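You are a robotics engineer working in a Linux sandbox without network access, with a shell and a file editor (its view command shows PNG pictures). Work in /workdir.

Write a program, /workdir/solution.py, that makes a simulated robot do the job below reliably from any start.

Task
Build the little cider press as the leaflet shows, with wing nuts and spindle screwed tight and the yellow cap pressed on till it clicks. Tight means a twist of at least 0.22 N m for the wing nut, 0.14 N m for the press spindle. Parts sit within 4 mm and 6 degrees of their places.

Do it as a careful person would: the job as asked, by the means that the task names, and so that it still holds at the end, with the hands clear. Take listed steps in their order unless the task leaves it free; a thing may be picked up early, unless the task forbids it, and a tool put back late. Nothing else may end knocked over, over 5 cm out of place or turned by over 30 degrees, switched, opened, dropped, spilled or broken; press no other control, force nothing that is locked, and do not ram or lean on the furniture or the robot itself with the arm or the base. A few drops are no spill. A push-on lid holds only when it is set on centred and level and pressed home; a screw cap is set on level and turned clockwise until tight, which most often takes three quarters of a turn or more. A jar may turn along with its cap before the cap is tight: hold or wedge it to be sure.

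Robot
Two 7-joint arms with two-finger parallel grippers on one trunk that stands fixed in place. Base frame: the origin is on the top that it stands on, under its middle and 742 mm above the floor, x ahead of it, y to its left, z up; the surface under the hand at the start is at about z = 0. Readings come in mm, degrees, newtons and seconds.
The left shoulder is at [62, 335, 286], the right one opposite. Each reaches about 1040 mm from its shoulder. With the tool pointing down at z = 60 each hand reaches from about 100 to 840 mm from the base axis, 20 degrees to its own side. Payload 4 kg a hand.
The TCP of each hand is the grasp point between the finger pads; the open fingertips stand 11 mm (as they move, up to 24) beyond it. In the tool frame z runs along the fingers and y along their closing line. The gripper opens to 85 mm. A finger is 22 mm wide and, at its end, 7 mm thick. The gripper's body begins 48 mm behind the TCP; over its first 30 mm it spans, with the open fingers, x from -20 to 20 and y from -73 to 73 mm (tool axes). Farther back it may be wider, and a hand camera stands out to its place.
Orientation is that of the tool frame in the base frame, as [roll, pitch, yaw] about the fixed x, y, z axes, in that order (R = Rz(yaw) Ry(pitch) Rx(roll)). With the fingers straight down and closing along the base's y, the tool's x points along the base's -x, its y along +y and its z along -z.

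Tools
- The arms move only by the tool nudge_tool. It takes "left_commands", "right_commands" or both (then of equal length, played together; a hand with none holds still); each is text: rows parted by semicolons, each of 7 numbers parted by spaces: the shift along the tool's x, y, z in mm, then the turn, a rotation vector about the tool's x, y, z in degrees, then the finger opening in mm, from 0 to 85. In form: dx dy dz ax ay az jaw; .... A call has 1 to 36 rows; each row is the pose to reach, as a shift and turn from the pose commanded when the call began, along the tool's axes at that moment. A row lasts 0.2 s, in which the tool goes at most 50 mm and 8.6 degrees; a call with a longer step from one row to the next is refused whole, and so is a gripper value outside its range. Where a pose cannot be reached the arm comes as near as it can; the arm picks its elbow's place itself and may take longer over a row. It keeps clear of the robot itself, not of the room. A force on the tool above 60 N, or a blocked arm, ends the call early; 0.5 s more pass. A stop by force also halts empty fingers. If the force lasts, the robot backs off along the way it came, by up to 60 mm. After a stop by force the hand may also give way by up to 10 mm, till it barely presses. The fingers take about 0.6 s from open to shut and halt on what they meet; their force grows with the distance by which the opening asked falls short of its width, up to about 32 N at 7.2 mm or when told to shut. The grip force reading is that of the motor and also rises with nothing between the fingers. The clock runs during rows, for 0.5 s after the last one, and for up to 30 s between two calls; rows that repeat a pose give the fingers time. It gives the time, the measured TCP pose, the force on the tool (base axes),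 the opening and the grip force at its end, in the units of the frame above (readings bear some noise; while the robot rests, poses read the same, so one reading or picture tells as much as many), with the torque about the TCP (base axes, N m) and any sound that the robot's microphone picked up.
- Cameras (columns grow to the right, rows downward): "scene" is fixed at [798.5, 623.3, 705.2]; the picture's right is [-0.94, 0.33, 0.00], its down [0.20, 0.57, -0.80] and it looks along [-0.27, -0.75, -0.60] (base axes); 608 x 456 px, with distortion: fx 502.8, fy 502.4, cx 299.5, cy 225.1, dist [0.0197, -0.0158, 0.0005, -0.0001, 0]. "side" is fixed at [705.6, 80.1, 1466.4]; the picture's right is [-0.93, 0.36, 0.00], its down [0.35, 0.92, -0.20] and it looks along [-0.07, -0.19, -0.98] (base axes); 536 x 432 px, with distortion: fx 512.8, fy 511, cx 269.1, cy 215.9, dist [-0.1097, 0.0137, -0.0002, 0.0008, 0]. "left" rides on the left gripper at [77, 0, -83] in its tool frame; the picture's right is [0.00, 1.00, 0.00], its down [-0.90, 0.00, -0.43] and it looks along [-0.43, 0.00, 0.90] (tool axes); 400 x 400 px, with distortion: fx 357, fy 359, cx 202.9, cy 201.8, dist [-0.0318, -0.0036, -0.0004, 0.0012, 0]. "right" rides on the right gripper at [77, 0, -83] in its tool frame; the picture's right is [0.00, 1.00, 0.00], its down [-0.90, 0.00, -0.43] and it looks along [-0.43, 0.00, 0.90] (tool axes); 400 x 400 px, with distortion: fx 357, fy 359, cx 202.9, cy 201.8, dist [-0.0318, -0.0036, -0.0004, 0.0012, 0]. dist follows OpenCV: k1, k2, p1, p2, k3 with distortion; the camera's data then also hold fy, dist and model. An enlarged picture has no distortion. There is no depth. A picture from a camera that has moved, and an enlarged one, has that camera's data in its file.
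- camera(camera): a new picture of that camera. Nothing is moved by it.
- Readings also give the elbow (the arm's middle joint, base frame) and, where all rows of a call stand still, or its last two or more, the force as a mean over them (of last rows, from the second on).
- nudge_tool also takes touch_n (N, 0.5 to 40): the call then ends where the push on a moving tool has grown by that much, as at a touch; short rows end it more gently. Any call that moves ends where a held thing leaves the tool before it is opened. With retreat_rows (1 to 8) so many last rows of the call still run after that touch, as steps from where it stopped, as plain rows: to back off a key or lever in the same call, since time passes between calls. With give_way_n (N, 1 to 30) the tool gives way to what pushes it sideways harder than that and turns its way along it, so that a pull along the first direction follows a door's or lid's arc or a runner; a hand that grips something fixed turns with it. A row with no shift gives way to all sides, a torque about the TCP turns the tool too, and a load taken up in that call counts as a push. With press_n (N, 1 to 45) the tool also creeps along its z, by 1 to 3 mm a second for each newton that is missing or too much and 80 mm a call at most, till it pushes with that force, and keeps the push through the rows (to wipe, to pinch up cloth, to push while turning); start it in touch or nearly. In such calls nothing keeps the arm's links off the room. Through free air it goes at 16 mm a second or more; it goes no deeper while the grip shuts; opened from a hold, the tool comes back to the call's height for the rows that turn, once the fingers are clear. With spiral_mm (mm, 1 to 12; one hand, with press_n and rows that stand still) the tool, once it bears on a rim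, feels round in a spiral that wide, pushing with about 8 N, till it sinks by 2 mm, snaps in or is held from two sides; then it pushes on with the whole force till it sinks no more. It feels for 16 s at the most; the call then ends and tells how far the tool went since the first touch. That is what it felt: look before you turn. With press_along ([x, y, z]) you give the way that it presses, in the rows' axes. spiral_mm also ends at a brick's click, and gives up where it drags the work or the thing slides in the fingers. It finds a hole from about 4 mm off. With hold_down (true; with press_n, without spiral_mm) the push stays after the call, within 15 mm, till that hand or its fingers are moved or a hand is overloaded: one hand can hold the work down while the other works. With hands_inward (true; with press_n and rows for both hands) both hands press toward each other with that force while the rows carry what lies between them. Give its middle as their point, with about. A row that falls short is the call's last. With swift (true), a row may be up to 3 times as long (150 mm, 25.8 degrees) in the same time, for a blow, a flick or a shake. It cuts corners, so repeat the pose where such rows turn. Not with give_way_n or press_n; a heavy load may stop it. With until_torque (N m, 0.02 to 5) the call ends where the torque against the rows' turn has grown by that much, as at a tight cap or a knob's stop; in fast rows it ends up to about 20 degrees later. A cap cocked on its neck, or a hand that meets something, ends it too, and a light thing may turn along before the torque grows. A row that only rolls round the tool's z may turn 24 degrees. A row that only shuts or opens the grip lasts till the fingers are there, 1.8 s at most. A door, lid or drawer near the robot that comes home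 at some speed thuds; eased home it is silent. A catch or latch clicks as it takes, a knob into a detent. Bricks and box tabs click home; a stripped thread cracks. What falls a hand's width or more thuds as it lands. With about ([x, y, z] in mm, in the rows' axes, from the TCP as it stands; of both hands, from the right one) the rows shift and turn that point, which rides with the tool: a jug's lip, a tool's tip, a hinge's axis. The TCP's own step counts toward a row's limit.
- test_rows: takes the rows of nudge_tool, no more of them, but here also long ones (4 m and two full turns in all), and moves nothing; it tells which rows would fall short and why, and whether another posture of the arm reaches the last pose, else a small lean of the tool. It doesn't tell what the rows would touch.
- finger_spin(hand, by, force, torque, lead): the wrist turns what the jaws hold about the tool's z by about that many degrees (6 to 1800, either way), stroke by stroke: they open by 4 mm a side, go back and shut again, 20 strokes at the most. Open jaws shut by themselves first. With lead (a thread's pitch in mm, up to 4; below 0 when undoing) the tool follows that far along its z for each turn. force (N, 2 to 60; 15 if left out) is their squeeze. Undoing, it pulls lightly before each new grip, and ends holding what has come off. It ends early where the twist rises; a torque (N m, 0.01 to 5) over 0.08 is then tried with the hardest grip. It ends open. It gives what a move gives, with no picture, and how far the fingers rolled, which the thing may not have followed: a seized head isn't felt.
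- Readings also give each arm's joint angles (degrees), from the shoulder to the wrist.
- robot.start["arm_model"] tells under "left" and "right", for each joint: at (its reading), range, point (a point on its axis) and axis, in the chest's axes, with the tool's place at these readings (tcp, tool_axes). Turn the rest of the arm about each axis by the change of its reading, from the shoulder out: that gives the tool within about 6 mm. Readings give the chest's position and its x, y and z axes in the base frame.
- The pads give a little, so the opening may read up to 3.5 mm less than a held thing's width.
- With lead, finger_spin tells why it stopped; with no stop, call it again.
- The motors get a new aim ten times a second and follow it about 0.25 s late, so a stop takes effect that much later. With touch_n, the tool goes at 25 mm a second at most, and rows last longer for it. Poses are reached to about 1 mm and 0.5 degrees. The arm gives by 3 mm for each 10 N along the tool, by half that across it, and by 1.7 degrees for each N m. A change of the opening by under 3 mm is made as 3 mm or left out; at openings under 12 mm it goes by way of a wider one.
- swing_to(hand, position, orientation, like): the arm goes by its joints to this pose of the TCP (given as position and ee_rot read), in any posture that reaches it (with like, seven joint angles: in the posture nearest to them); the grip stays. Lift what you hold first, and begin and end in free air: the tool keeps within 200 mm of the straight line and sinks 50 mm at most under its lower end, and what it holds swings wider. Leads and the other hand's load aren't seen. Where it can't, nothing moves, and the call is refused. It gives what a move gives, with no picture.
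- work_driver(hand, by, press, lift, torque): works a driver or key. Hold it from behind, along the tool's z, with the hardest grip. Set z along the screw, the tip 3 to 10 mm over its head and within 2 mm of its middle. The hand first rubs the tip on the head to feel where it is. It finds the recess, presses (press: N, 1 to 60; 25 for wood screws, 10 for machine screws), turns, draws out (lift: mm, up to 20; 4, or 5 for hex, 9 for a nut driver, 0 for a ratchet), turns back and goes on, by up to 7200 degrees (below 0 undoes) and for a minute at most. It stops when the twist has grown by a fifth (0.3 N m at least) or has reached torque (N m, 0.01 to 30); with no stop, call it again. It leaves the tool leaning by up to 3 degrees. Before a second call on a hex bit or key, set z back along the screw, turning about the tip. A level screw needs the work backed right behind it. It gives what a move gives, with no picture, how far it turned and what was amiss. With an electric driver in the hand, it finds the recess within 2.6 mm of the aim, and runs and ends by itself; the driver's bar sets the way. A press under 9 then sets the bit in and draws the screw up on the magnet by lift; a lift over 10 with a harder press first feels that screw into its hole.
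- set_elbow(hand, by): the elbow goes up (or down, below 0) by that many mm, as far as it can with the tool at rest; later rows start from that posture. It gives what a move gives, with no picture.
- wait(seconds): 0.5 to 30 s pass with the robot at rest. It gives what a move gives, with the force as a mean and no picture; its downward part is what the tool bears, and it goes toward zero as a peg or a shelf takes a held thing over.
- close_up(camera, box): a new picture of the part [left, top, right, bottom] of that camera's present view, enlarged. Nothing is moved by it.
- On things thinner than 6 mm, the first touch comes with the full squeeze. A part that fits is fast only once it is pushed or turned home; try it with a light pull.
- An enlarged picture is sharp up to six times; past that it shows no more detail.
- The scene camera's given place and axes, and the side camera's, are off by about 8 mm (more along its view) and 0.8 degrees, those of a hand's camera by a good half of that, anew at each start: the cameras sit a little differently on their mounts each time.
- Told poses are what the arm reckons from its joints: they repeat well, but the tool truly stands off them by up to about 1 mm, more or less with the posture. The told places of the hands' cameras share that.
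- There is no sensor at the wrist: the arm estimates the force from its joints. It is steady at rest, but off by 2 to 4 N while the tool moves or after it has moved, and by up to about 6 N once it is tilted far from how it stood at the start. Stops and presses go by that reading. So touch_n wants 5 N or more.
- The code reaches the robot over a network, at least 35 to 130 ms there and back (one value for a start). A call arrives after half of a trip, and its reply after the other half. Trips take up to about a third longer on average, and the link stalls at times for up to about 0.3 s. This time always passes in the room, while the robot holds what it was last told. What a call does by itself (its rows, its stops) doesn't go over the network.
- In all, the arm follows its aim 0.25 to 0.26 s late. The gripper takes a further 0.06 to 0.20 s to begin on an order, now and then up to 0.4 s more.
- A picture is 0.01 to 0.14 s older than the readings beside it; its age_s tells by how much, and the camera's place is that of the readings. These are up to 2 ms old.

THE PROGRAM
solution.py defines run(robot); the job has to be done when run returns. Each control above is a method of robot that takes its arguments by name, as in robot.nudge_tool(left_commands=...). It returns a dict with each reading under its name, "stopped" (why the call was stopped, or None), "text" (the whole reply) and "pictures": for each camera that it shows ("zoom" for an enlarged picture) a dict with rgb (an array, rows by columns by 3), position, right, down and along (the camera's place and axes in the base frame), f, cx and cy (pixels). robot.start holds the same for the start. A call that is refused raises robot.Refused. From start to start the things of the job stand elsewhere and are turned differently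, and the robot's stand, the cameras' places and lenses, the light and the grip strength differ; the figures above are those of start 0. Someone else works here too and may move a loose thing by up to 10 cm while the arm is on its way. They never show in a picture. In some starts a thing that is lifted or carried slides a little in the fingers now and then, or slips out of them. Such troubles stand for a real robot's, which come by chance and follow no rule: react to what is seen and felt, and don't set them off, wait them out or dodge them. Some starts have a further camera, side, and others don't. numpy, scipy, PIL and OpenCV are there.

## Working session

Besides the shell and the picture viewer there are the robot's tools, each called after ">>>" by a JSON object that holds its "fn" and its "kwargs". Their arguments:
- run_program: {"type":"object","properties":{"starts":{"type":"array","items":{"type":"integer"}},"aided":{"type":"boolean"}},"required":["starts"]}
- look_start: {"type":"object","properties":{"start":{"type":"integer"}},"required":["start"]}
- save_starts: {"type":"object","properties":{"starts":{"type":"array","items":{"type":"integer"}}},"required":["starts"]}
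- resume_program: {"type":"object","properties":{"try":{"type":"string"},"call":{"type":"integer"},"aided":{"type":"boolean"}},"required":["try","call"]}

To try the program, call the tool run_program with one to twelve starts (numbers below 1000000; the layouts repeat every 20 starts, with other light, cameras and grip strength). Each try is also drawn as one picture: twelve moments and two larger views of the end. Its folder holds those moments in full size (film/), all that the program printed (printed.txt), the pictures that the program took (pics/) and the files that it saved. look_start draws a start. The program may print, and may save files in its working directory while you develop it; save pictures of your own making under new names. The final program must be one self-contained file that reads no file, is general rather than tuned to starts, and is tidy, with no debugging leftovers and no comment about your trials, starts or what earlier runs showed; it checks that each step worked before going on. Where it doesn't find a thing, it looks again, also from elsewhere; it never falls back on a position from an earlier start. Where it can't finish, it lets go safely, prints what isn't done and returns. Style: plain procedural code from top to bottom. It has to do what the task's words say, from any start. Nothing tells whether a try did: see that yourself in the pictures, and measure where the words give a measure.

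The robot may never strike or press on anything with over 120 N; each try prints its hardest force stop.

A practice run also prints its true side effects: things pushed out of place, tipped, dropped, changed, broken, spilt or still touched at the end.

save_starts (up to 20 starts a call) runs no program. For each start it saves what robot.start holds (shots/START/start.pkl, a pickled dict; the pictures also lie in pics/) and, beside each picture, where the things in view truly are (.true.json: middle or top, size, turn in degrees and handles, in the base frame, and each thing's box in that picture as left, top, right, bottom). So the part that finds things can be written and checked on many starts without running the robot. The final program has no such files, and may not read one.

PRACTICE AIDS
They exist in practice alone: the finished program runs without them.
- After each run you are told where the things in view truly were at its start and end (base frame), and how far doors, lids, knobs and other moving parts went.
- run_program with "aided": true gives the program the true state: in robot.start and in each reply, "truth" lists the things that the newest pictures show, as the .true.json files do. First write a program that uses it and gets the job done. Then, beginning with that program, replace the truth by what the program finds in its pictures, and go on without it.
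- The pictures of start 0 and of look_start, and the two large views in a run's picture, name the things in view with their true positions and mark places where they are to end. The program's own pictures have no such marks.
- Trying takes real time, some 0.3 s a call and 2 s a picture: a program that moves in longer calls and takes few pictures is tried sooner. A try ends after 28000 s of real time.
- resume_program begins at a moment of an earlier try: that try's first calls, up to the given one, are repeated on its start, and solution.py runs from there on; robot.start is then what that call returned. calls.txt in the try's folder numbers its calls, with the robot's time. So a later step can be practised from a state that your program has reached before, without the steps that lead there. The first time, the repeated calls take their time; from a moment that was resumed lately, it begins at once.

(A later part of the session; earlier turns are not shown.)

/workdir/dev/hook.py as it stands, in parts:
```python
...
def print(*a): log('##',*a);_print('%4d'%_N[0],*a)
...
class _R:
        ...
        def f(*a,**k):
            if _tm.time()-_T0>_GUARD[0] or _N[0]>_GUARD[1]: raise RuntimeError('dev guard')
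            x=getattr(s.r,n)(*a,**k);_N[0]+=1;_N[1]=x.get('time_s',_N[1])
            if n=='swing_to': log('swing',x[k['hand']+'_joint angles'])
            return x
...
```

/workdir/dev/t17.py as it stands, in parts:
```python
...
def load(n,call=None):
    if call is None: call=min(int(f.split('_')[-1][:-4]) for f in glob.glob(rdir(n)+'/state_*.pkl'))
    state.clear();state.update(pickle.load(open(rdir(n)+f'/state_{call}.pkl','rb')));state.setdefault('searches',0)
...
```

```bash
cd /workdir; cat src/20_shapes.py; ls runs/027_start20 | head -30
```

```text
# ---------------------------------------------------------------- shapes
# A shape has convex solids, and marks: edges drawn on faces that look up. Its origin is the middle
# of its underside. An edge point is a row of its place, its direction and its two faces' normals.
# A list of things holds pairs of shape and pose.

def line(a, b, spacing=3.0):
    a, b = np.array(a, float), np.array(b, float)
    count = max(1, round(norm(b - a) / spacing))
    return np.array([[*a + (b - a) * (k + 0.5) / count, *(b - a) / norm(b - a), 0, 0, 1, 0, 0, 0] for k in range(count)])


def outline(corners, spacing=3.0):
    return np.vstack([line(a, b, spacing) for a, b in zip(corners, np.roll(corners, -1, axis=0))])


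def circle(radius, z, x=0.0, sides=None, start=0.0):
    sides = sides or int(np.clip(2 * radius, 24, 72))
    angles = np.radians(start + 360 * np.arange(sides) / sides)
    radius = radius * (1 + 3.3 / sides ** 2) if sides > 12 else radius
    return np.c_[x + radius * np.cos(angles), radius * np.sin(angles), np.full(sides, z)]


def oblong(length, width, z, x=0.0, y=0.0):
    return np.array([[x + a * length / 2, y + b * width / 2, z] for a, b in ((1, 1), (-1, 1), (-1, -1), (1, -1))])


def solid(corners, spacing=3.0):
    corners = np.array(corners, float)
    hull = ConvexHull(corners)
    rows = []
    for face, neighbours in enumerate(hull.neighbors):
        for k, other in enumerate(neighbours):
            first, second = hull.equations[[face, other], :3]
            if other > face and first @ second < 0.99999:
                a, b = corners[np.delete(hull.simplices[face], k)]
                rows += [[*row[:6], *first, *second] for row in line(a, b, spacing)]
    return {"planes": np.unique(hull.equations.round(5), axis=0), "edges": np.array(rows), "corners": corners}


def box(length, width, low, high, x=0.0, y=0.0, spacing=3.0):
    return solid(np.r_[oblong(length, width, low, x, y), oblong(length, width, high, x, y)], spacing)


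def turned(*profile, x=0.0, spacing=3.0, sides=None):
    """A round solid from pairs of radius and height."""
    sides = sides or int(np.clip(2 * profile[0][0], 24, 72))
    return solid(np.vstack([circle(radius, z, x, sides) for radius, z in profile]), spacing)


def shape(solids, marks=(), period=0):
    """period is the turn after which it looks the same, 0 for a round thing."""
    edges = np.vstack([*marks] + [part["edges"] for part in solids])
    points = np.vstack([edges[:, :3]] + [part["corners"] for part in solids])
    middle = (points.min(axis=0) + points.max(axis=0)) / 2
    points = points[np.unique(np.floor(points / 2.5), axis=0, return_index=True)[1]]
    return {"solids": solids, "edges": edges, "points": points, "period": period,
            "height": 2 * middle[2], "middle": middle, "radius": norm(points - middle, axis=1).max()}


def wing(side):
    return solid([[side * x, y, z] for x, z in ((9, 3.2), (19.5, 8.2), (21.8, 20.7), (16, 22.7), (9, 11.7)) for y in (-1.7, 1.7)], 2)


def decagon(apothem):
    return outline(circle(apothem / np.cos(np.pi / 10), FLOOR - 0.3, sides=10, start=18), 8)


STRIPES = [outline(oblong(80, 2.45, FLOOR, y=15 * k), 8) for k in range(-2, 3)]
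SHAPES = {
    "stripes": shape([], STRIPES, 180),
    "sockets": shape([], STRIPES + [decagon(53.5), decagon(70), outline(circle(88.5, 51), 8)], 180),
    "base": shape([box(268, 196, BOARD, 27, spacing=8), turned((88, 27), (88, 51), spacing=12, sides=24),
                   turned((72, 51), (72, FLOOR), spacing=12, sides=20)]
                  + [turned(*profile, x=x, spacing=6, sides=12) for x in (-POST_RADIUS, POST_RADIUS)
                     for profile in (((8, 27), (8, SHOULDERS)), ((5, SHOULDERS), (5, POST_TOP)))]),
    "table": shape([box(3000, 3000, -50, 0, spacing=3000), box(860, 320, -50, BOARD, y=50, spacing=3000)]),
    "leaflet's space": shape([solid(np.r_[oblong(640, 300, 0, y=-280), oblong(640, 215, 285, y=-322)], 40)],
                             [line((-320, -130 - 0.3 * z, z), (320, -130 - 0.3 * z, z), 30) for z in range(45, 286, 60)]
                             + [line((-320, y, 285), (320, y, 285), 40) for y in range(-415, -215, 40)]),
    "leaflet": shape([], [outline(np.array([[210, 0, 2], [-210, 0, 2], [-210, -143, 265], [210, -143, 265]]), 8)]),
    "leaflet's wall": shape([solid([[x, y, z] for x in (-212, 212) for y, z in ((2, 0), (-143, 270), (-160, 0))], 15)],
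                            [line((-212, -0.53 * z, z), (212, -0.53 * z, z), 25) for z in range(30, 270, 40)]),
    "stave": shape([solid(np.vstack([oblong(30, width, z) for width, z in ((8, 0), (12, 2), (12, 103), (8, 105))]), 4)],
                   period=180),
    "stave's stand": shape([box(44, 46, 0, 15, spacing=8)]),
    "hoop": shape([turned((75, 0), (71.5, 23), spacing=6)], [outline(circle(57.8, 23), 6)]),
    "hoop's wall": shape([solid(moved(pose(yaw=yaw), np.r_[oblong(14, 34, 0, 65), oblong(14, 34, 23, 65)]), 9)
                          for yaw in range(0, 360, 30)]),
    "plate": shape([turned((52, 0), (52, 12), spacing=5), turned((8, 12), (8, 54), (5, 58))]),
    "block": shape([box(68, 40, 0, 53.5, spacing=5), turned((15, 53.5), (15, 55.5))], period=180),
    "beam": shape([box(256, 34, 0, 20, spacing=6)],
                  [outline(circle(r, 20, x)) for r, x in ((5.35, -POST_RADIUS), (6.75, 0), (5.35, POST_RADIUS))], 180),
    "nut": shape([turned((10, 0), (10, 12)), wing(1), wing(-1)], [outline(circle(5.3, 12))], 180),
    "spindle": shape([turned((6, 0), (6, 55.5)), turned((15.9, 55.5), (15.9, 71.5)), box(11.8, 11.8, 71.5, 85.7, spacing=2),
                      turned((4, 85.7), (4, 94.2), (2.8, 95.4))], period=90),
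    "spindle's stand": shape([turned((18, 0), (18, 40), spacing=8)]),
    "handle": shape([box(31.4, 23.4, 0, 14, spacing=2.5), box(58, 13, 3, 11, 45, spacing=6), box(58, 13, 3, 11, -45, spacing=6)],
                    [outline(oblong(13.4, 13.4, 14), 2.5)], 180),
    "cap": shape([turned((11, 0), (11, 14), (6.3, 17.3), (3, 18))]),
}


def body_of(name):
    """The shape that a part has as an obstacle."""
    return SHAPES.get(name + "'s wall", SHAPES[name])


def middle_of(name, place):
    return moved(place, SHAPES[name]["middle"])


def upended(name, place):
    return place @ pose(z=SHAPES[name]["height"], roll=180)


def lowest(name, place):
    return moved(place, SHAPES[name]["points"])[:, 2].min()


def fingertips(width):
    """How far the fingertips stand beyond the TCP at this opening."""
    return -32.6 + np.sqrt(57.0 ** 2 - (width / 2 - 5.6) ** 2)


def finger_shape(width):
    """What the fingers and their links may hide from the camera, in the tool frame."""
    tip, solids = fingertips(width), []
    for side in (-1, 1):
        solids.append(box(24, 10, tip - 40, tip + 1, y=side * (width / 2 + 4.2), spacing=99))
        solids.append(solid(np.r_[oblong(28, 16, tip - 20, y=side * (width / 2 + 8)),
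                                  oblong(44, 80, tip - 50, y=side * (width / 2 + 38)),
                                  oblong(44, 80, tip - 90, y=side * (width / 2 + 38))], 99))
    return shape(solids)


@functools.cache
def hand_shape(width, opening):
    """The room that the hand, its camera and the wrist take while the fingers go from a width to an opening."""
    tip, travel_each = fingertips(width), (opening - width) / 2 - 2
    middle, knuckle = width / 2 + 2 + travel_each / 2, max(30, opening / 2 + 12)
    solids = [solid(np.r_[oblong(40, 2 * knuckle + 40, -48), oblong(40, 146, -78)], 9),
              box(168, 90, -200, -75, 16, spacing=15), turned((52, -370), (52, -200), spacing=25, sides=12)]
    for side in (-1, 1):
        solids.append(box(22, 7.5 + travel_each, tip - 20, tip, y=side * (middle + 3.75), spacing=4))
        solids.append(solid(np.r_[oblong(22, 14 + travel_each, tip - 20, y=side * (middle + 7)),
                                  oblong(40, 40, -48, y=side * knuckle)], 9))
    return shape(solids)


def lowest_of_hand(tool, width=12):
    return moved(tool, hand_shape(width, 85)["points"])[:, 2].min()


def distance_from(thing, points):
    """About the least distance of points in its own frame from a thing; below 0 if one lies inside."""
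    points = points[norm(points - thing["middle"], axis=1) < thing["radius"] + 15]
    return min((points @ part["planes"][:, :3].T + part["planes"][:, 3]).max(axis=1).min(initial=15) for part in thing["solids"])


def clearance(thing, place, things):
    """About the least distance between a thing and others, up to 15 mm."""
    least = 15.0
    for other, at in things:
        relative = inv(at) @ place
        if norm(moved(relative, thing["middle"]) - other["middle"]) < thing["radius"] + other["radius"] + 15:
            least = min(least, distance_from(other, moved(relative, thing["points"])),
                        distance_from(thing, moved(inv(relative), other["points"])))
    return least


def hidden(points, eye, things):
    """Which points the things hide from the eye."""
    result = np.zeros(len(points), bool)
    rays = (points - eye) / norm(points - eye, axis=1, keepdims=True)
    for thing, place in things:
        centre = moved(place, thing["middle"]) - eye
        near = ~result & (centre @ centre - (rays @ centre) ** 2 < thing["radius"] ** 2)
        local, source = moved(inv(place), points[near]), moved(inv(place), eye)
        for part in thing["solids"] if near.any() else ():
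            normals, offsets = part["planes"][:, :3], part["planes"][:, 3] + 0.3
            start, end = local @ normals.T + offsets, normals @ source + offsets
            cross = start / (start - end + 1e-9)
            enter = np.where(start > 0, np.where(end > 0, 2, cross), 0).max(axis=1)
            leave = np.where((end > 0) & (start <= 0), cross, 1).min(axis=1)
            result[near] |= enter < leave
    return result


def is_sharp(edges):
    return np.sum(edges[:, 6:9] * edges[:, 9:], axis=1) < 0.9


def visible_edges(thing, place, view, others=()):
    """The edge points of a thing, in its own frame, that show in the view."""
    edges = thing["edges"]
    to_eye = moved(inv(place), view["pose"][:3, 3]) - edges[:, :3]
    first, second = (np.sum(edges[:, k:k + 3] * to_eye, axis=1) > 0 for k in (6, 9))
    edges = edges[(first != second) | (first & is_sharp(edges))]
    points = moved(place, edges[:, :3])
    shown = in_picture(view, project(view, points))
    edges, points = edges[shown], points[shown]
    return edges[~hidden(points, view["pose"][:3, 3], [(thing, place), *view["fingers"], *others])]


def top_edges(thing, place):
    """Two sets of the edge points that show from above, running across each other, with their directions' angles."""
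    edges, up = thing["edges"], place[2, :3]
    first, second = edges[:, 6:9] @ up, edges[:, 9:] @ up
    shown = np.where(is_sharp(edges), np.maximum(first, second) > 0.5, (first > 0) != (second > 0))
    edges = edges[shown & (np.abs(edges[:, 3:6] @ up) < (0.8 if thing["solids"] else 0.9))]
    edges = edges[~hidden(edges[:, :3] + 0.5 * up, 1e5 * up, [(thing, np.eye(4))])]
    along = edges[:, 3:6] @ place[:2, :3].T
    angles = np.arctan2(along[:, 1], along[:, 0])
    lengthwise = np.cos(2 * angles - np.angle(np.exp(2j * angles).sum())) > 0
    rows = np.c_[moved(place, edges[:, :3]), np.degrees(angles)]
    return [group[np.linspace(0, len(group) - 1, min(len(group), 32)).astype(int)] for group in (rows[lengthwise], rows[~lengthwise])]
calls.txt
film
film.png
fits.pkl
log.txt
pics
printed.txt
solution.py
state.pkl
state_129.pkl
state_326.pkl
state_350.pkl
state_375.pkl
state_402.pkl
state_427.pkl
state_532.pkl
state_640.pkl
state_785.pkl
state_804.pkl
views.pkl
```

```bash
cd /workdir; for d in runs/024_* runs/027_*; do echo "== $d"; awk '/===== spindle/{p=1} p' $d/log.txt | grep -E "locate .* spindle|let_go spindle" | sed -E 's/ v\[.*//; s/^ *[0-9]+ +[0-9.]+ //; s/locate (left|right) spindle//; s/let_go spindle in press frame/LG/' | tr '\n' ' ' | tr -s ' ' | cut -c1-330; echo; done
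```

```text
== runs/024_start12
LG [ 0.6 -0. 144.7 2.1 -0.5 0.1] [ 0.5 0. 10.8 -0.2 -0.7 86.7] [ 0.4 -0. 0.1 0.1 -0.6 -2.4] 

== runs/024_start14
LG [ -0.2 0.1 144.7 -87.8 -0.1 -0.3] [-0.2 0.5 11. 0.6 0.1 2. ] [-0.2 0.6 -0.2 0.7 0.1 2.4] 

== runs/024_start16
LG [ -0.7 -0.1 144.9 1.8 -0.2 0.5] [ 0.3 -0.1 11.7 -0.1 -0.3 -2.2] [ 0.2 -0.3 0.8 -0.2 -0.3 87.2] 

== runs/024_start17
LG [ -0.4 -0.9 144.5 91.9 0.1 0.1] [-0.2 -0.2 10.9 -0.3 0.3 87.6] [-0.2 -0.2 0.3 -0.4 -0.1 -2. ] 

== runs/024_start18
LG [ 0.1 -0.7 144.6 2.3 -0.1 -0.4] [ 0.3 0. 11.7 -0.1 -0.4 90.2] [ 0.3 0. 0.4 -0.3 -0.3 90.7] 

== runs/024_start19
LG [ 0.3 0.1 145.1 -177.9 0.2 0.2] [-0.5 0. 10.4 -0. 0.7 -0.8] [-0.5 0.1 -0.5 0. 0.7 -0.9] 

== runs/024_start8
LG [ 0.7 0.6 144.6 2. -0.1 -0.1] [ 0.2 -0.3 10.2 0.2 -0.4 6.7] [ 0.3 -0.2 8.4 -0.1 -0.5 45.7] [ 0.2 -0.2 -0.5 0.2 -0.4 4.2] [ 0.3 -0.2 -0.2 0.1 -0.5 6.1] 

== runs/024_start9
LG [ -1.3 -0.4 144.6 92. 0.5 -0. ] [ 0.1 -0.2 9.6 -0.3 -0.1 -1.7] [ 0. -0.2 -0.4 -0.3 0. -1.3] 

== runs/027_start20
LG [ 0.5 -0.1 145. 91.9 0.3 0. ] [-0.2 -0.5 9.4 -0.5 0.5 89.1] [-0.1 -0.5 7.7 -0.5 0.5 85.5] [-0.2 -0.6 0.1 -0.7 0.1 18.7] [-0.1 -0.5 -0.8 -0.7 0.1 13. ] [-0.2 -0.5 -0.7 -0.6 0.2 25.1] [-0.2 -0.5 -0.6 -0.7 0.1 23.1] 

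== runs/027_start21
LG [ -1.4 -1.9 145.5 92.4 0.8 0.5] [-0.1 -0.4 11.3 -0.3 0.3 87.5] [-0.2 -0.2 0. -0.3 0.1 84.1] [-0.1 -0.2 -0. -0.4 -0. 72.8] 

== runs/027_start22
LG [ 0. -0.2 144.3 1.9 0.1 0.2] [ 0.5 0. 10.8 -0.2 -0.6 2.6] [ 0.5 -0.1 -0. -0. -0.4 11.8] [ 0.6 -0. 0.4 -0.5 -0.4 90.1] 

== runs/027_start23
LG [ -0.6 -0.3 145. 92. -0. -0.2] [-0.2 -0.1 10.4 -0.3 0. 0.8] [-0.2 -0.3 0.4 -0.5 0.2 10.2] [-0.2 -0.2 -0. -0.3 0.3 88.2] 

== runs/027_start25
LG [ 1.3 0.3 144.5 1.8 -0.4 -0.5] [ 0.2 -0.3 10.6 0.2 -0.4 2.6] [ 0.4 -0.2 0.1 0.1 -0.6 13.8] [ 0.3 -0.1 -0.1 0.1 -0.4 5.1] 

== runs/027_start26
LG [ 0.2 0.7 144.7 2.1 0.1 -0. ] [ 0.2 -0.2 10.1 -0.1 -0.3 1.9] [ 0.3 -0.2 6.4 -0.3 -0.2 80.9] [ 0.3 -0.2 -0.5 -0.3 -0.4 33.6] [ 0.3 -0.1 -0.8 0. -0.5 2.7] 

== runs/027_start27
LG [ 0.8 0.6 144.8 91.9 -0. -0.2] [ 0. -0.4 11.1 -0.4 0.4 89. ] [ 0. -0.4 -0.2 -0.5 0.1 9.1] [-0.1 -0.4 -0.1 -0.3 0.4 89.2] 

== runs/027_start28
LG [ -0.2 0.6 145.1 2. -0.1 -0.2] [ 0.3 -0. 10.8 0. -0.4 2.9] [ 0.3 -0.2 0.2 -0. -0.4 15.7] [ 0.3 -0. 0.3 0. -0.4 3. ] 

== runs/027_start29
LG [ -0.1 -0.3 145. 92.4 0. -0.1] [-0.2 -0.5 12. -0.5 0.3 88.8] [ 0.1 -0.3 3.6 -0.4 -0.2 15.2] [-0.1 -0.4 1.6 -0.6 -0.1 34.9] [-0.1 -0.4 1.4 -0.4 0.1 28.8] [ 0. -0.3 0.6 -0.3 -0.1 8.4] [-0.1 -0.3 0.8 -0.3 0. 0.7] 
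```

```bash
cd /workdir; awk '/===== spindle/{p=1} p' runs/027_start20/log.txt | grep -E "send|locate|tighten" | cut -c1-210 | head -50; cat runs/027_start20/printed.txt | head
```

```text
 654 1161.3   send feel<insert right 16 [ 456.1 -144.5  227.8   62.    -0.1  179.7] e [  0.2  -1.  -12.5  -0.3   0.    0. ] F [ 0.7 -0.6 -1.1] T [0.11 0.15 0.23] w 31.6 stopped in row 15 (right hand): touch  
 659 1167.0 locate right spindle [-0.2 -0.5  9.4 -0.5  0.5 89.1] v[112] q0.80 0.81 0.80 0.80 0.78 0.79 0.12 
 663 1175.4   send roll<spin_down right 7 [ 455.7 -146.   227.6  -64.6   -0.2 -179.9] e [-0.2  0.6 -0.7  0.1  0.2  0.2] F [-1.8  1.5 -1.4] T [-0.32 -0.12  0.19] w 31.9   
 668 1185.3   send roll<spin_down right 8 [ 454.8 -144.3  225.   -64.4    0.2 -179.8] e [-2.2  0.8  1.2  0.2 -0.3  0.1] F [-0.4  2.1 -2. ] T [-0.24  0.28  0.21] w 31.9   
 673 1192.8   send roll<spin_down right 8 [ 455.7 -146.   224.7   83.7   -0.1  179.7] e [  -0.2    0.3    0.4    0.1    0.3 -148. ] F [ 0.8 -1.  -0.3] T [ 0.19 -0.05  0.22] w 31.9 stopped in row 3 (right hand):
 678 1197.6 locate right spindle [-0.1 -0.5  7.7 -0.5  0.5 85.5] v[113] q0.80 0.81 0.80 0.80 0.81 0.80 0.19 
 682 1204.7   send roll<spin_down right 7 [ 455.1 -144.9  223.9  -64.4    0.3 -179.9] e [-1.4  0.7  1.2  0.1 -0.3  0. ] F [-5.2 -1.4 -0.1] T [-0.26 -0.05  0.1 ] w 31.9   
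 687 1214.8   send roll<spin_down right 8 [ 455.1 -144.4  222.8  -64.7    0.4 -179.9] e [-1.9  0.5  1.7  0.1 -0.4  0.3] F [-4.9 -2.5 -2.1] T [-0.14 -0.1   0.22] w 31.9   
 692 1224.2   send roll<spin_down right 8 [ 454.7 -144.3  222.1  -64.4    0.4 -179.8] e [-2.3  0.9  1.3  0.2 -0.3 -0.1] F [-1.4 -0.4  0.7] T [0.03 0.24 0.35] w 31.9   
 697 1233.9   send roll<spin_down right 8 [ 455.1 -144.6  220.9  -64.4    0.1 -179.8] e [-1.6  0.7  1.5  0.2 -0.2  0.1] F [-3.  -4.3 -2.7] T [0.21 0.09 0.11] w 31.9   
 702 1245.1   send roll<spin_down right 8 [ 454.9 -144.3  220.4  -64.4    0.2 -179.9] e [-2.   0.6  1.2  0.1 -0.2  0. ] F [-5.7 -2.3 -1. ] T [ 0.12 -0.21  0.07] w 31.9   
 707 1256.3   send roll<spin_down right 8 [ 455.3 -144.6  220.2  -64.7    0.3 -179.8] e [-1.6  0.6  0.9  0.2 -0.3  0.3] F [-3.  -0.3  0.7] T [0.23 0.13 0.12] w 31.9   
 712 1267.1   send roll<spin_down right 8 [ 455.  -144.7  219.2  -64.4    0.2 -179.8] e [-1.6  0.7  0.9  0.2 -0.2  0.1] F [-1.   4.3 -1.7] T [-0.1  -0.07  0.13] w 31.9   
 717 1277.6   send roll<spin_down right 8 [ 455.  -144.   217.8  -64.4    0.2 -179.9] e [-2.4  0.4  1.2  0.1 -0.2  0. ] F [-2.   2.9 -0.9] T [-0.07  0.07  0.11] w 31.9   
 722 1286.8   send roll<spin_down right 8 [ 455.2 -144.8  217.8  -64.5    0.3 -179.7] e [-1.4  0.4  0.5  0.3 -0.3  0.2] F [-2.4 -1.5 -2.6] T [-0.15 -0.2   0.29] w 31.9   
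 727 1297.1   send roll<spin_down right 8 [ 454.9 -144.3  216.7  -64.4    0.4 -179.9] e [-2.1  0.5  0.5  0.1 -0.4  0. ] F [-1.9  2.2 -0.1] T [-0.51  0.05  0.21] w 31.6   
 733 1306.5 locate right spindle [-0.2 -0.6  0.1 -0.7  0.1 18.7] v[114] q0.76 0.75 0.76 0.76 0.73 0.74 0.68 
 737 1313.9   send tighten<screw_down right 4 [ 456.2 -145.1  233.5   17.2    0.1  179.9] e [ 0.2 -0.9 -0.  -0.1 -0.1 -0.3] F [2.5 2.9 0.1] T [-0.16  0.19  0.21] w 12.0   
 738 1315.3   send tighten<screw_down right 4 [ 456.2 -145.1  233.5   12.9    0.2  179.9] e [ 0.1 -0.9 -0.  -0.1 -0.2 -0. ] F [ 3.   1.8 -0.3] T [-0.2   0.21  0.09] w 12.0   
 739 1316.8   send tighten<screw_down right 4 [ 456.2 -145.2  233.5    8.9    0.2  179.9] e [ 0.  -0.8 -0.  -0.1 -0.2 -0. ] F [ 0.8  0.5 -0.4] T [-0.17 -0.05  0.18] w 12.0   
 740 1318.2   send tighten<screw_down right 4 [ 456.2 -145.2  233.4    4.8    0.1  179.9] e [-0.  -0.8  0.1 -0.1 -0.1  0.1] F [-1.9  0.1 -0.2] T [-0.15 -0.31  0.15] w 12.0   
 741 1319.6   send tighten<screw_down right 4 [ 456.2 -145.2  233.4    0.9    0.1  179.9] e [-0.1 -0.8  0.1 -0.1 -0.1 -0. ] F [-1.6 -0.7 -1.4] T [-0.05 -0.39  0.12] w 12.0   
 742 1321.0   send tighten<screw_down right 4 [ 456.2 -145.2  233.4   -3.     0.1  179.9] e [-0.1 -0.8  0.1 -0.1 -0.1 -0.1] F [-0.4 -0.5 -0.5] T [ 0.15 -0.18  0.18] w 12.0   
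 743 1322.4   send tighten<screw_down right 4 [ 456.2 -145.3  233.4   -7.     0.1  179.9] e [-0.2 -0.7  0.1 -0.1 -0.1 -0.1] F [-0.3  0.2 -1.3] T [-0.22 -0.12  0.24] w 12.0   
 744 1323.8   send tighten<screw_down right 4 [ 456.2 -145.3  233.4  -11.1    0.1  179.9] e [-0.2 -0.7  0.1 -0.1 -0.1 -0. ] F [-0.7 -0.3 -0.3] T [-0.05 -0.1   0.16] w 12.0   
 745 1325.2   send tighten<screw_down right 4 [ 456.1 -145.3  233.3  -15.     0.1  179.9] e [-0.4 -0.6  0.2 -0.1 -0.1 -0.1] F [-0.1 -0.6 -1.8] T [-0.05 -0.15  0.1 ] w 12.0   
 746 1326.6   send tighten<screw_down right 4 [ 456.1 -145.4  233.3  -19.1    0.1  179.9] e [-0.4 -0.5  0.2 -0.1 -0.1 -0. ] F [-0.9  0.4 -1.2] T [-0.21 -0.2   0.06] w 12.0   
 747 1328.1   send tighten<screw_down right 4 [ 456.1 -145.4  233.3  -23.     0.1  179.9] e [-0.4 -0.5  0.2 -0.1 -0.1 -0.1] F [-0.2  0.5 -1.3] T [-0.2  -0.11  0.13] w 12.0   
 748 1329.5   send tighten<screw_down right 4 [ 456.1 -145.4  233.3  -27.     0.1  179.9] e [-0.5 -0.5  0.2 -0.1 -0.1 -0.1] F [-0.5 -0.1 -1.9] T [-0.07 -0.19  0.22] w 12.0   
 749 1330.9   send tighten<screw_down right 4 [ 456.1 -145.4  233.2  -31.     0.1  179.9] e [-0.5 -0.4  0.3 -0.1 -0.1 -0.1] F [-1.  -0.6 -2.4] T [-0.06 -0.21  0.12] w 12.0   
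 750 1332.3   send tighten<screw_down right 4 [ 456.  -145.5  233.2  -35.     0.1  180. ] e [-0.5 -0.3  0.3 -0.  -0.1 -0.1] F [ 0.2 -0.3 -2.1] T [-0.11 -0.07  0.2 ] w 12.0   
 751 1333.7   send tighten<screw_down right 4 [ 456.  -145.5  233.2  -38.9    0.1  180. ] e [-0.6 -0.2  0.3 -0.  -0.1 -0.2] F [-0.5  0.4 -1.3] T [-0.17 -0.26  0.3 ] w 12.0   
 752 1335.1   send tighten<screw_down right 4 [ 456.  -145.5  233.2  -42.9    0.1  180. ] e [-0.6 -0.2  0.3 -0.  -0.1 -0.2] F [-1.   0.  -1.6] T [-0.2  -0.13  0.21] w 12.0   
 753 1336.5   send tighten<screw_down right 4 [ 456.  -145.5  233.1  -47.     0.1  180. ] e [-0.6 -0.1  0.4 -0.  -0.1 -0.1] F [-0.1 -0.3  0.2] T [-0.15 -0.19  0.21] w 12.0   
 754 1338.0   send tighten<screw_down right 4 [ 455.9 -145.5  233.1  -50.9    0.1 -180. ] e [-0.7 -0.   0.4 -0.  -0.1 -0.2] F [-1.5  0.6  0.3] T [-0.17 -0.12  0.2 ] w 12.0   
 755 1339.4   send tighten<screw_down right 4 [ 455.9 -145.6  233.1  -55.2    0.  -180. ] e [-0.6  0.1  0.4  0.  -0.   0.1] F [-0.2  0.2 -0.4] T [-0.09 -0.16  0.28] w 12.0   
 756 1340.8   send tighten<screw_down right 4 [ 455.9 -145.6  233.1  -59.     0.   180. ] e [-0.6  0.1  0.4 -0.  -0.  -0.1] F [ 0.6  1.3 -0.6] T [-0.36 -0.13  0.21] w 12.0   
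 757 1342.9   send tighten<screw_down right 4 [ 455.8 -145.6  233.1  -62.9    0.   180. ] e [-0.6  0.2  0.4 -0.  -0.  -0.2] F [ 0.9  0.3 -1.1] T [ 0.02 -0.07  0.13] w 12.0   
 758 1344.4   send tighten<screw_down right 4 [ 455.9 -145.6  233.   -67.1    0.1  180. ] e [-0.5  0.2  0.5 -0.  -0.1 -0. ] F [-1.3  1.2 -4.2] T [-0.12  0.    0.21] w 12.0   
 759 1345.8   send tighten<screw_down right 4 [ 455.8 -145.6  233.   -71.     0.1  180. ] e [-0.6  0.3  0.5 -0.  -0.1 -0.1] F [-2.1  1.8 -4.4] T [-0.29 -0.08  0.14] w 12.0   
 760 1347.2   send tighten<screw_down right 4 [ 455.7 -145.7  233.   -75.     0.1  180. ] e [-0.5  0.5  0.5 -0.  -0.1 -0.1] F [-2.1  2.4 -5.5] T [-0.32 -0.02  0.18] w 12.0   
 760 1347.2 tighten ('right', 0.125) False 
 766 1358.7 locate right spindle [-0.1 -0.5 -0.8 -0.7  0.1 13. ] v[115] q0.74 0.73 0.76 0.70 0.75 0.74 0.68 
 770 1367.1   send roll<spin_down right 4 [ 455.6 -145.9  216.9  -60.1    0.1 -179.9] e [-0.4  0.7  0.5  0.1 -0.1 -4.3] F [-0.6 -0.3 -1.1] T [ 0.04 -0.18 -0.02] w 31.9 stopped in row 4 (right hand): the torque 
 776 1376.3 locate right spindle [-0.2 -0.5 -0.7 -0.6  0.2 25.1] v[116] q0.75 0.76 0.74 0.74 0.71 0.75 0.59 
 780 1383.5   send tighten<screw_down right 4 [ 456.2 -145.3  233.2   24.6   -0.1 -179.9] e [ 0.2 -0.6  0.2  0.1  0.1 -1.3] F [ 2.4 -0.4 -1.8] T [-0.03  0.23  0.9 ] w 12.3   
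 780 1383.5 tighten ('right', 0.125) True 
 785 1390.2 locate right spindle [-0.2 -0.5 -0.6 -0.7  0.1 23.1] v[117] q0.76 0.74 0.76 0.69 0.73 0.76 0.60 
 804 1417.5 locate right handle [-0.1  0.1 -1.8  0.  -0.1  0.3] v[121] q0.72 0.72 0.72 
 821 1447.4   send feel<insert left 5 [ 455.2 -146.9  255.1   29.9   -0.1  179.9] e [ 0.5 -0.2 -9.5 -0.   0.   0.1] F [-0.1  1.  -2.7] T [ 0.15 -0.04 -0.06] w 21.6 stopped in row 5 (left hand): touch  
 874 The press is built.
```

View /workdir/runs/027_start20/film.png

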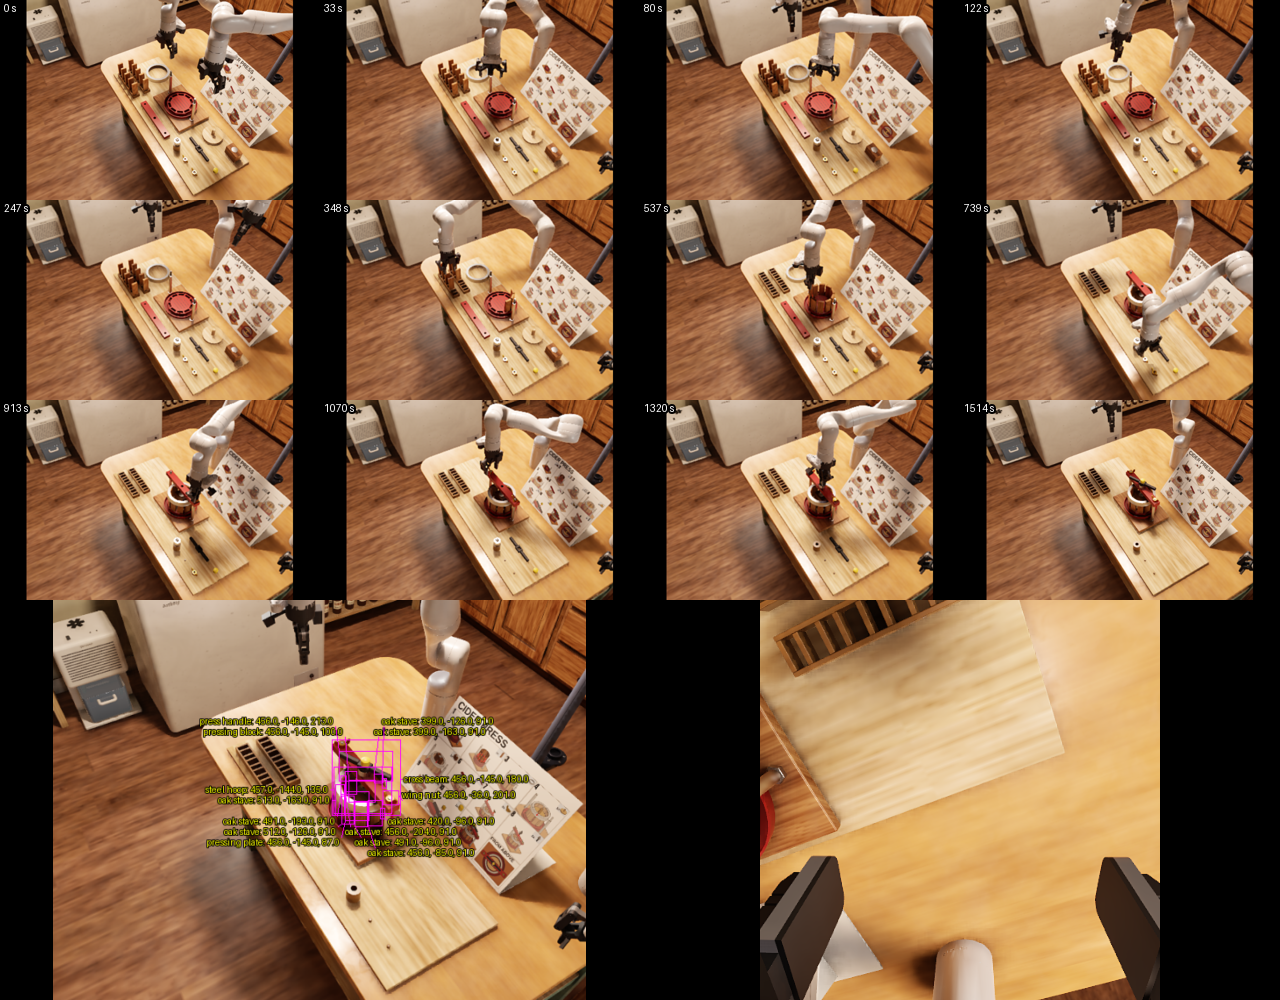

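```bash
cd /workdir; for d in runs/027_*; do echo -n "$d "; grep -oE "heard': '[^']*'" $d/log.txt | sort | uniq -c | tr '\n' ' '; echo; done; ls shots | head -30; ls shots/0 shots/0/pics; python3 - <<'E'
import json
d=json.load(open('/workdir/shots/0/pics/'+[f for f in __import__('os').listdir('/workdir/shots/0/pics') if f.endswith('scene.true.json')][0]))
print(type(d))
for t in (d if isinstance(d,list) else d.get('things',d)):
    print(str(t)[:330])
E
```

```text
runs/027_start20       1 heard': 'snap' 
runs/027_start21       1 heard': 'snap' 
runs/027_start22       1 heard': 'snap' 
runs/027_start23       1 heard': 'snap' 
runs/027_start25       1 heard': 'snap' 
runs/027_start26       1 heard': 'snap' 
runs/027_start27       1 heard': 'snap' 
runs/027_start28       1 heard': 'snap' 
runs/027_start29       1 heard': 'snap' 
0
1
10
11
12
13
14
15
16
17
18
19
2
3
4
5
6
7
8
9
shots/0:
pics
start.pkl

shots/0/pics:
000_left.json
000_left.png
000_left.true.json
000_right.json
000_right.png
000_right.true.json
000_scene.json
000_scene.png
000_scene.true.json
000_side.json
000_side.png
000_side.true.json
<class 'dict'>
{'name': 'oak stave', 'centre': [627.0, -530.0, 65.0], 'size': [12.0, 30.0, 105.0], 'yaw': 90.0, 'tilt': 0, 'foot_top_z': [12.0, 117.0], 'box': [204, 138, 217, 170]}
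{'name': 'oak stave', 'centre': [627.0, -484.0, 65.0], 'size': [12.0, 30.0, 105.0], 'yaw': 90.0, 'tilt': 0, 'foot_top_z': [12.0, 117.0], 'box': [208, 147, 221, 179]}
{'name': 'oak stave', 'centre': [627.0, -438.0, 65.0], 'size': [12.0, 30.0, 105.0], 'yaw': 90.0, 'tilt': 0, 'foot_top_z': [12.0, 117.0], 'box': [211, 155, 225, 188]}
{'name': 'oak stave', 'centre': [627.0, -392.0, 65.0], 'size': [12.0, 30.0, 105.0], 'yaw': 90.0, 'tilt': 0, 'foot_top_z': [12.0, 117.0], 'box': [215, 164, 229, 198]}
{'name': 'oak stave', 'centre': [627.0, -346.0, 65.0], 'size': [12.0, 30.0, 105.0], 'yaw': 90.0, 'tilt': 0, 'foot_top_z': [12.0, 117.0], 'box': [219, 173, 237, 208]}
{'name': 'oak stave', 'centre': [559.0, -530.0, 65.0], 'size': [12.0, 30.0, 105.0], 'yaw': 90.0, 'tilt': 0, 'foot_top_z': [12.0, 117.0], 'box': [230, 134, 243, 166]}
{'name': 'oak stave', 'centre': [559.0, -484.0, 65.0], 'size': [12.0, 30.0, 105.0], 'yaw': 90.0, 'tilt': 0, 'foot_top_z': [12.0, 117.0], 'box': [234, 142, 247, 174]}
{'name': 'oak stave', 'centre': [559.0, -438.0, 65.0], 'size': [12.0, 30.0, 105.0], 'yaw': 90.0, 'tilt': 0, 'foot_top_z': [12.0, 117.0], 'box': [239, 150, 252, 183]}
{'name': 'oak stave', 'centre': [559.0, -392.0, 65.0], 'size': [12.0, 30.0, 105.0], 'yaw': 90.0, 'tilt': 0, 'foot_top_z': [12.0, 117.0], 'box': [244, 159, 257, 193]}
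{'name': 'oak stave', 'centre': [559.0, -346.0, 65.0], 'size': [12.0, 30.0, 105.0], 'yaw': 90.0, 'tilt': 0, 'foot_top_z': [12.0, 117.0], 'box': [249, 168, 264, 203]}
{'name': 'steel hoop', 'centre': [430.0, -435.0, 24.0], 'size': [151.0, 151.0, 23.0], 'yaw': 90.0, 'tilt': 0, 'foot_top_z': [12.0, 35.0], 'box': [268, 159, 324, 196]}
{'name': 'pressing plate', 'centre': [410.0, 85.0, 41.0], 'size': [104.0, 104.0, 58.0], 'yaw': 90.0, 'tilt': 0, 'foot_top_z': [12.0, 70.0], 'box': [371, 290, 428, 336]}
{'name': 'pressing block', 'centre': [395.0, 220.0, 40.0], 'size': [68.0, 40.0, 56.0], 'yaw': 90.0, 'tilt': 0, 'foot_top_z': [12.0, 68.0], 'box': [425, 331, 475, 391]}
{'name': 'cross beam', 'centre': [615.0, -145.0, 22.0], 'size': [256.0, 34.0, 20.0], 'yaw': 90.0, 'tilt': 0, 'foot_top_z': [12.0, 32.0], 'box': [235, 221, 285, 307]}
{'name': 'press handle', 'centre': [515.0, 115.0, 19.0], 'size': [150.0, 24.0, 14.0], 'yaw': 90.0, 'tilt': 0, 'foot_top_z': [12.0, 26.0], 'box': [334, 308, 376, 376]}
{'name': 'wing nut', 'centre': [605.0, 130.0, 24.0], 'size': [44.0, 20.0, 23.0], 'yaw': 90.0, 'tilt': 0, 'foot_top_z': [12.0, 35.0], 'box': [303, 345, 315, 370]}
```

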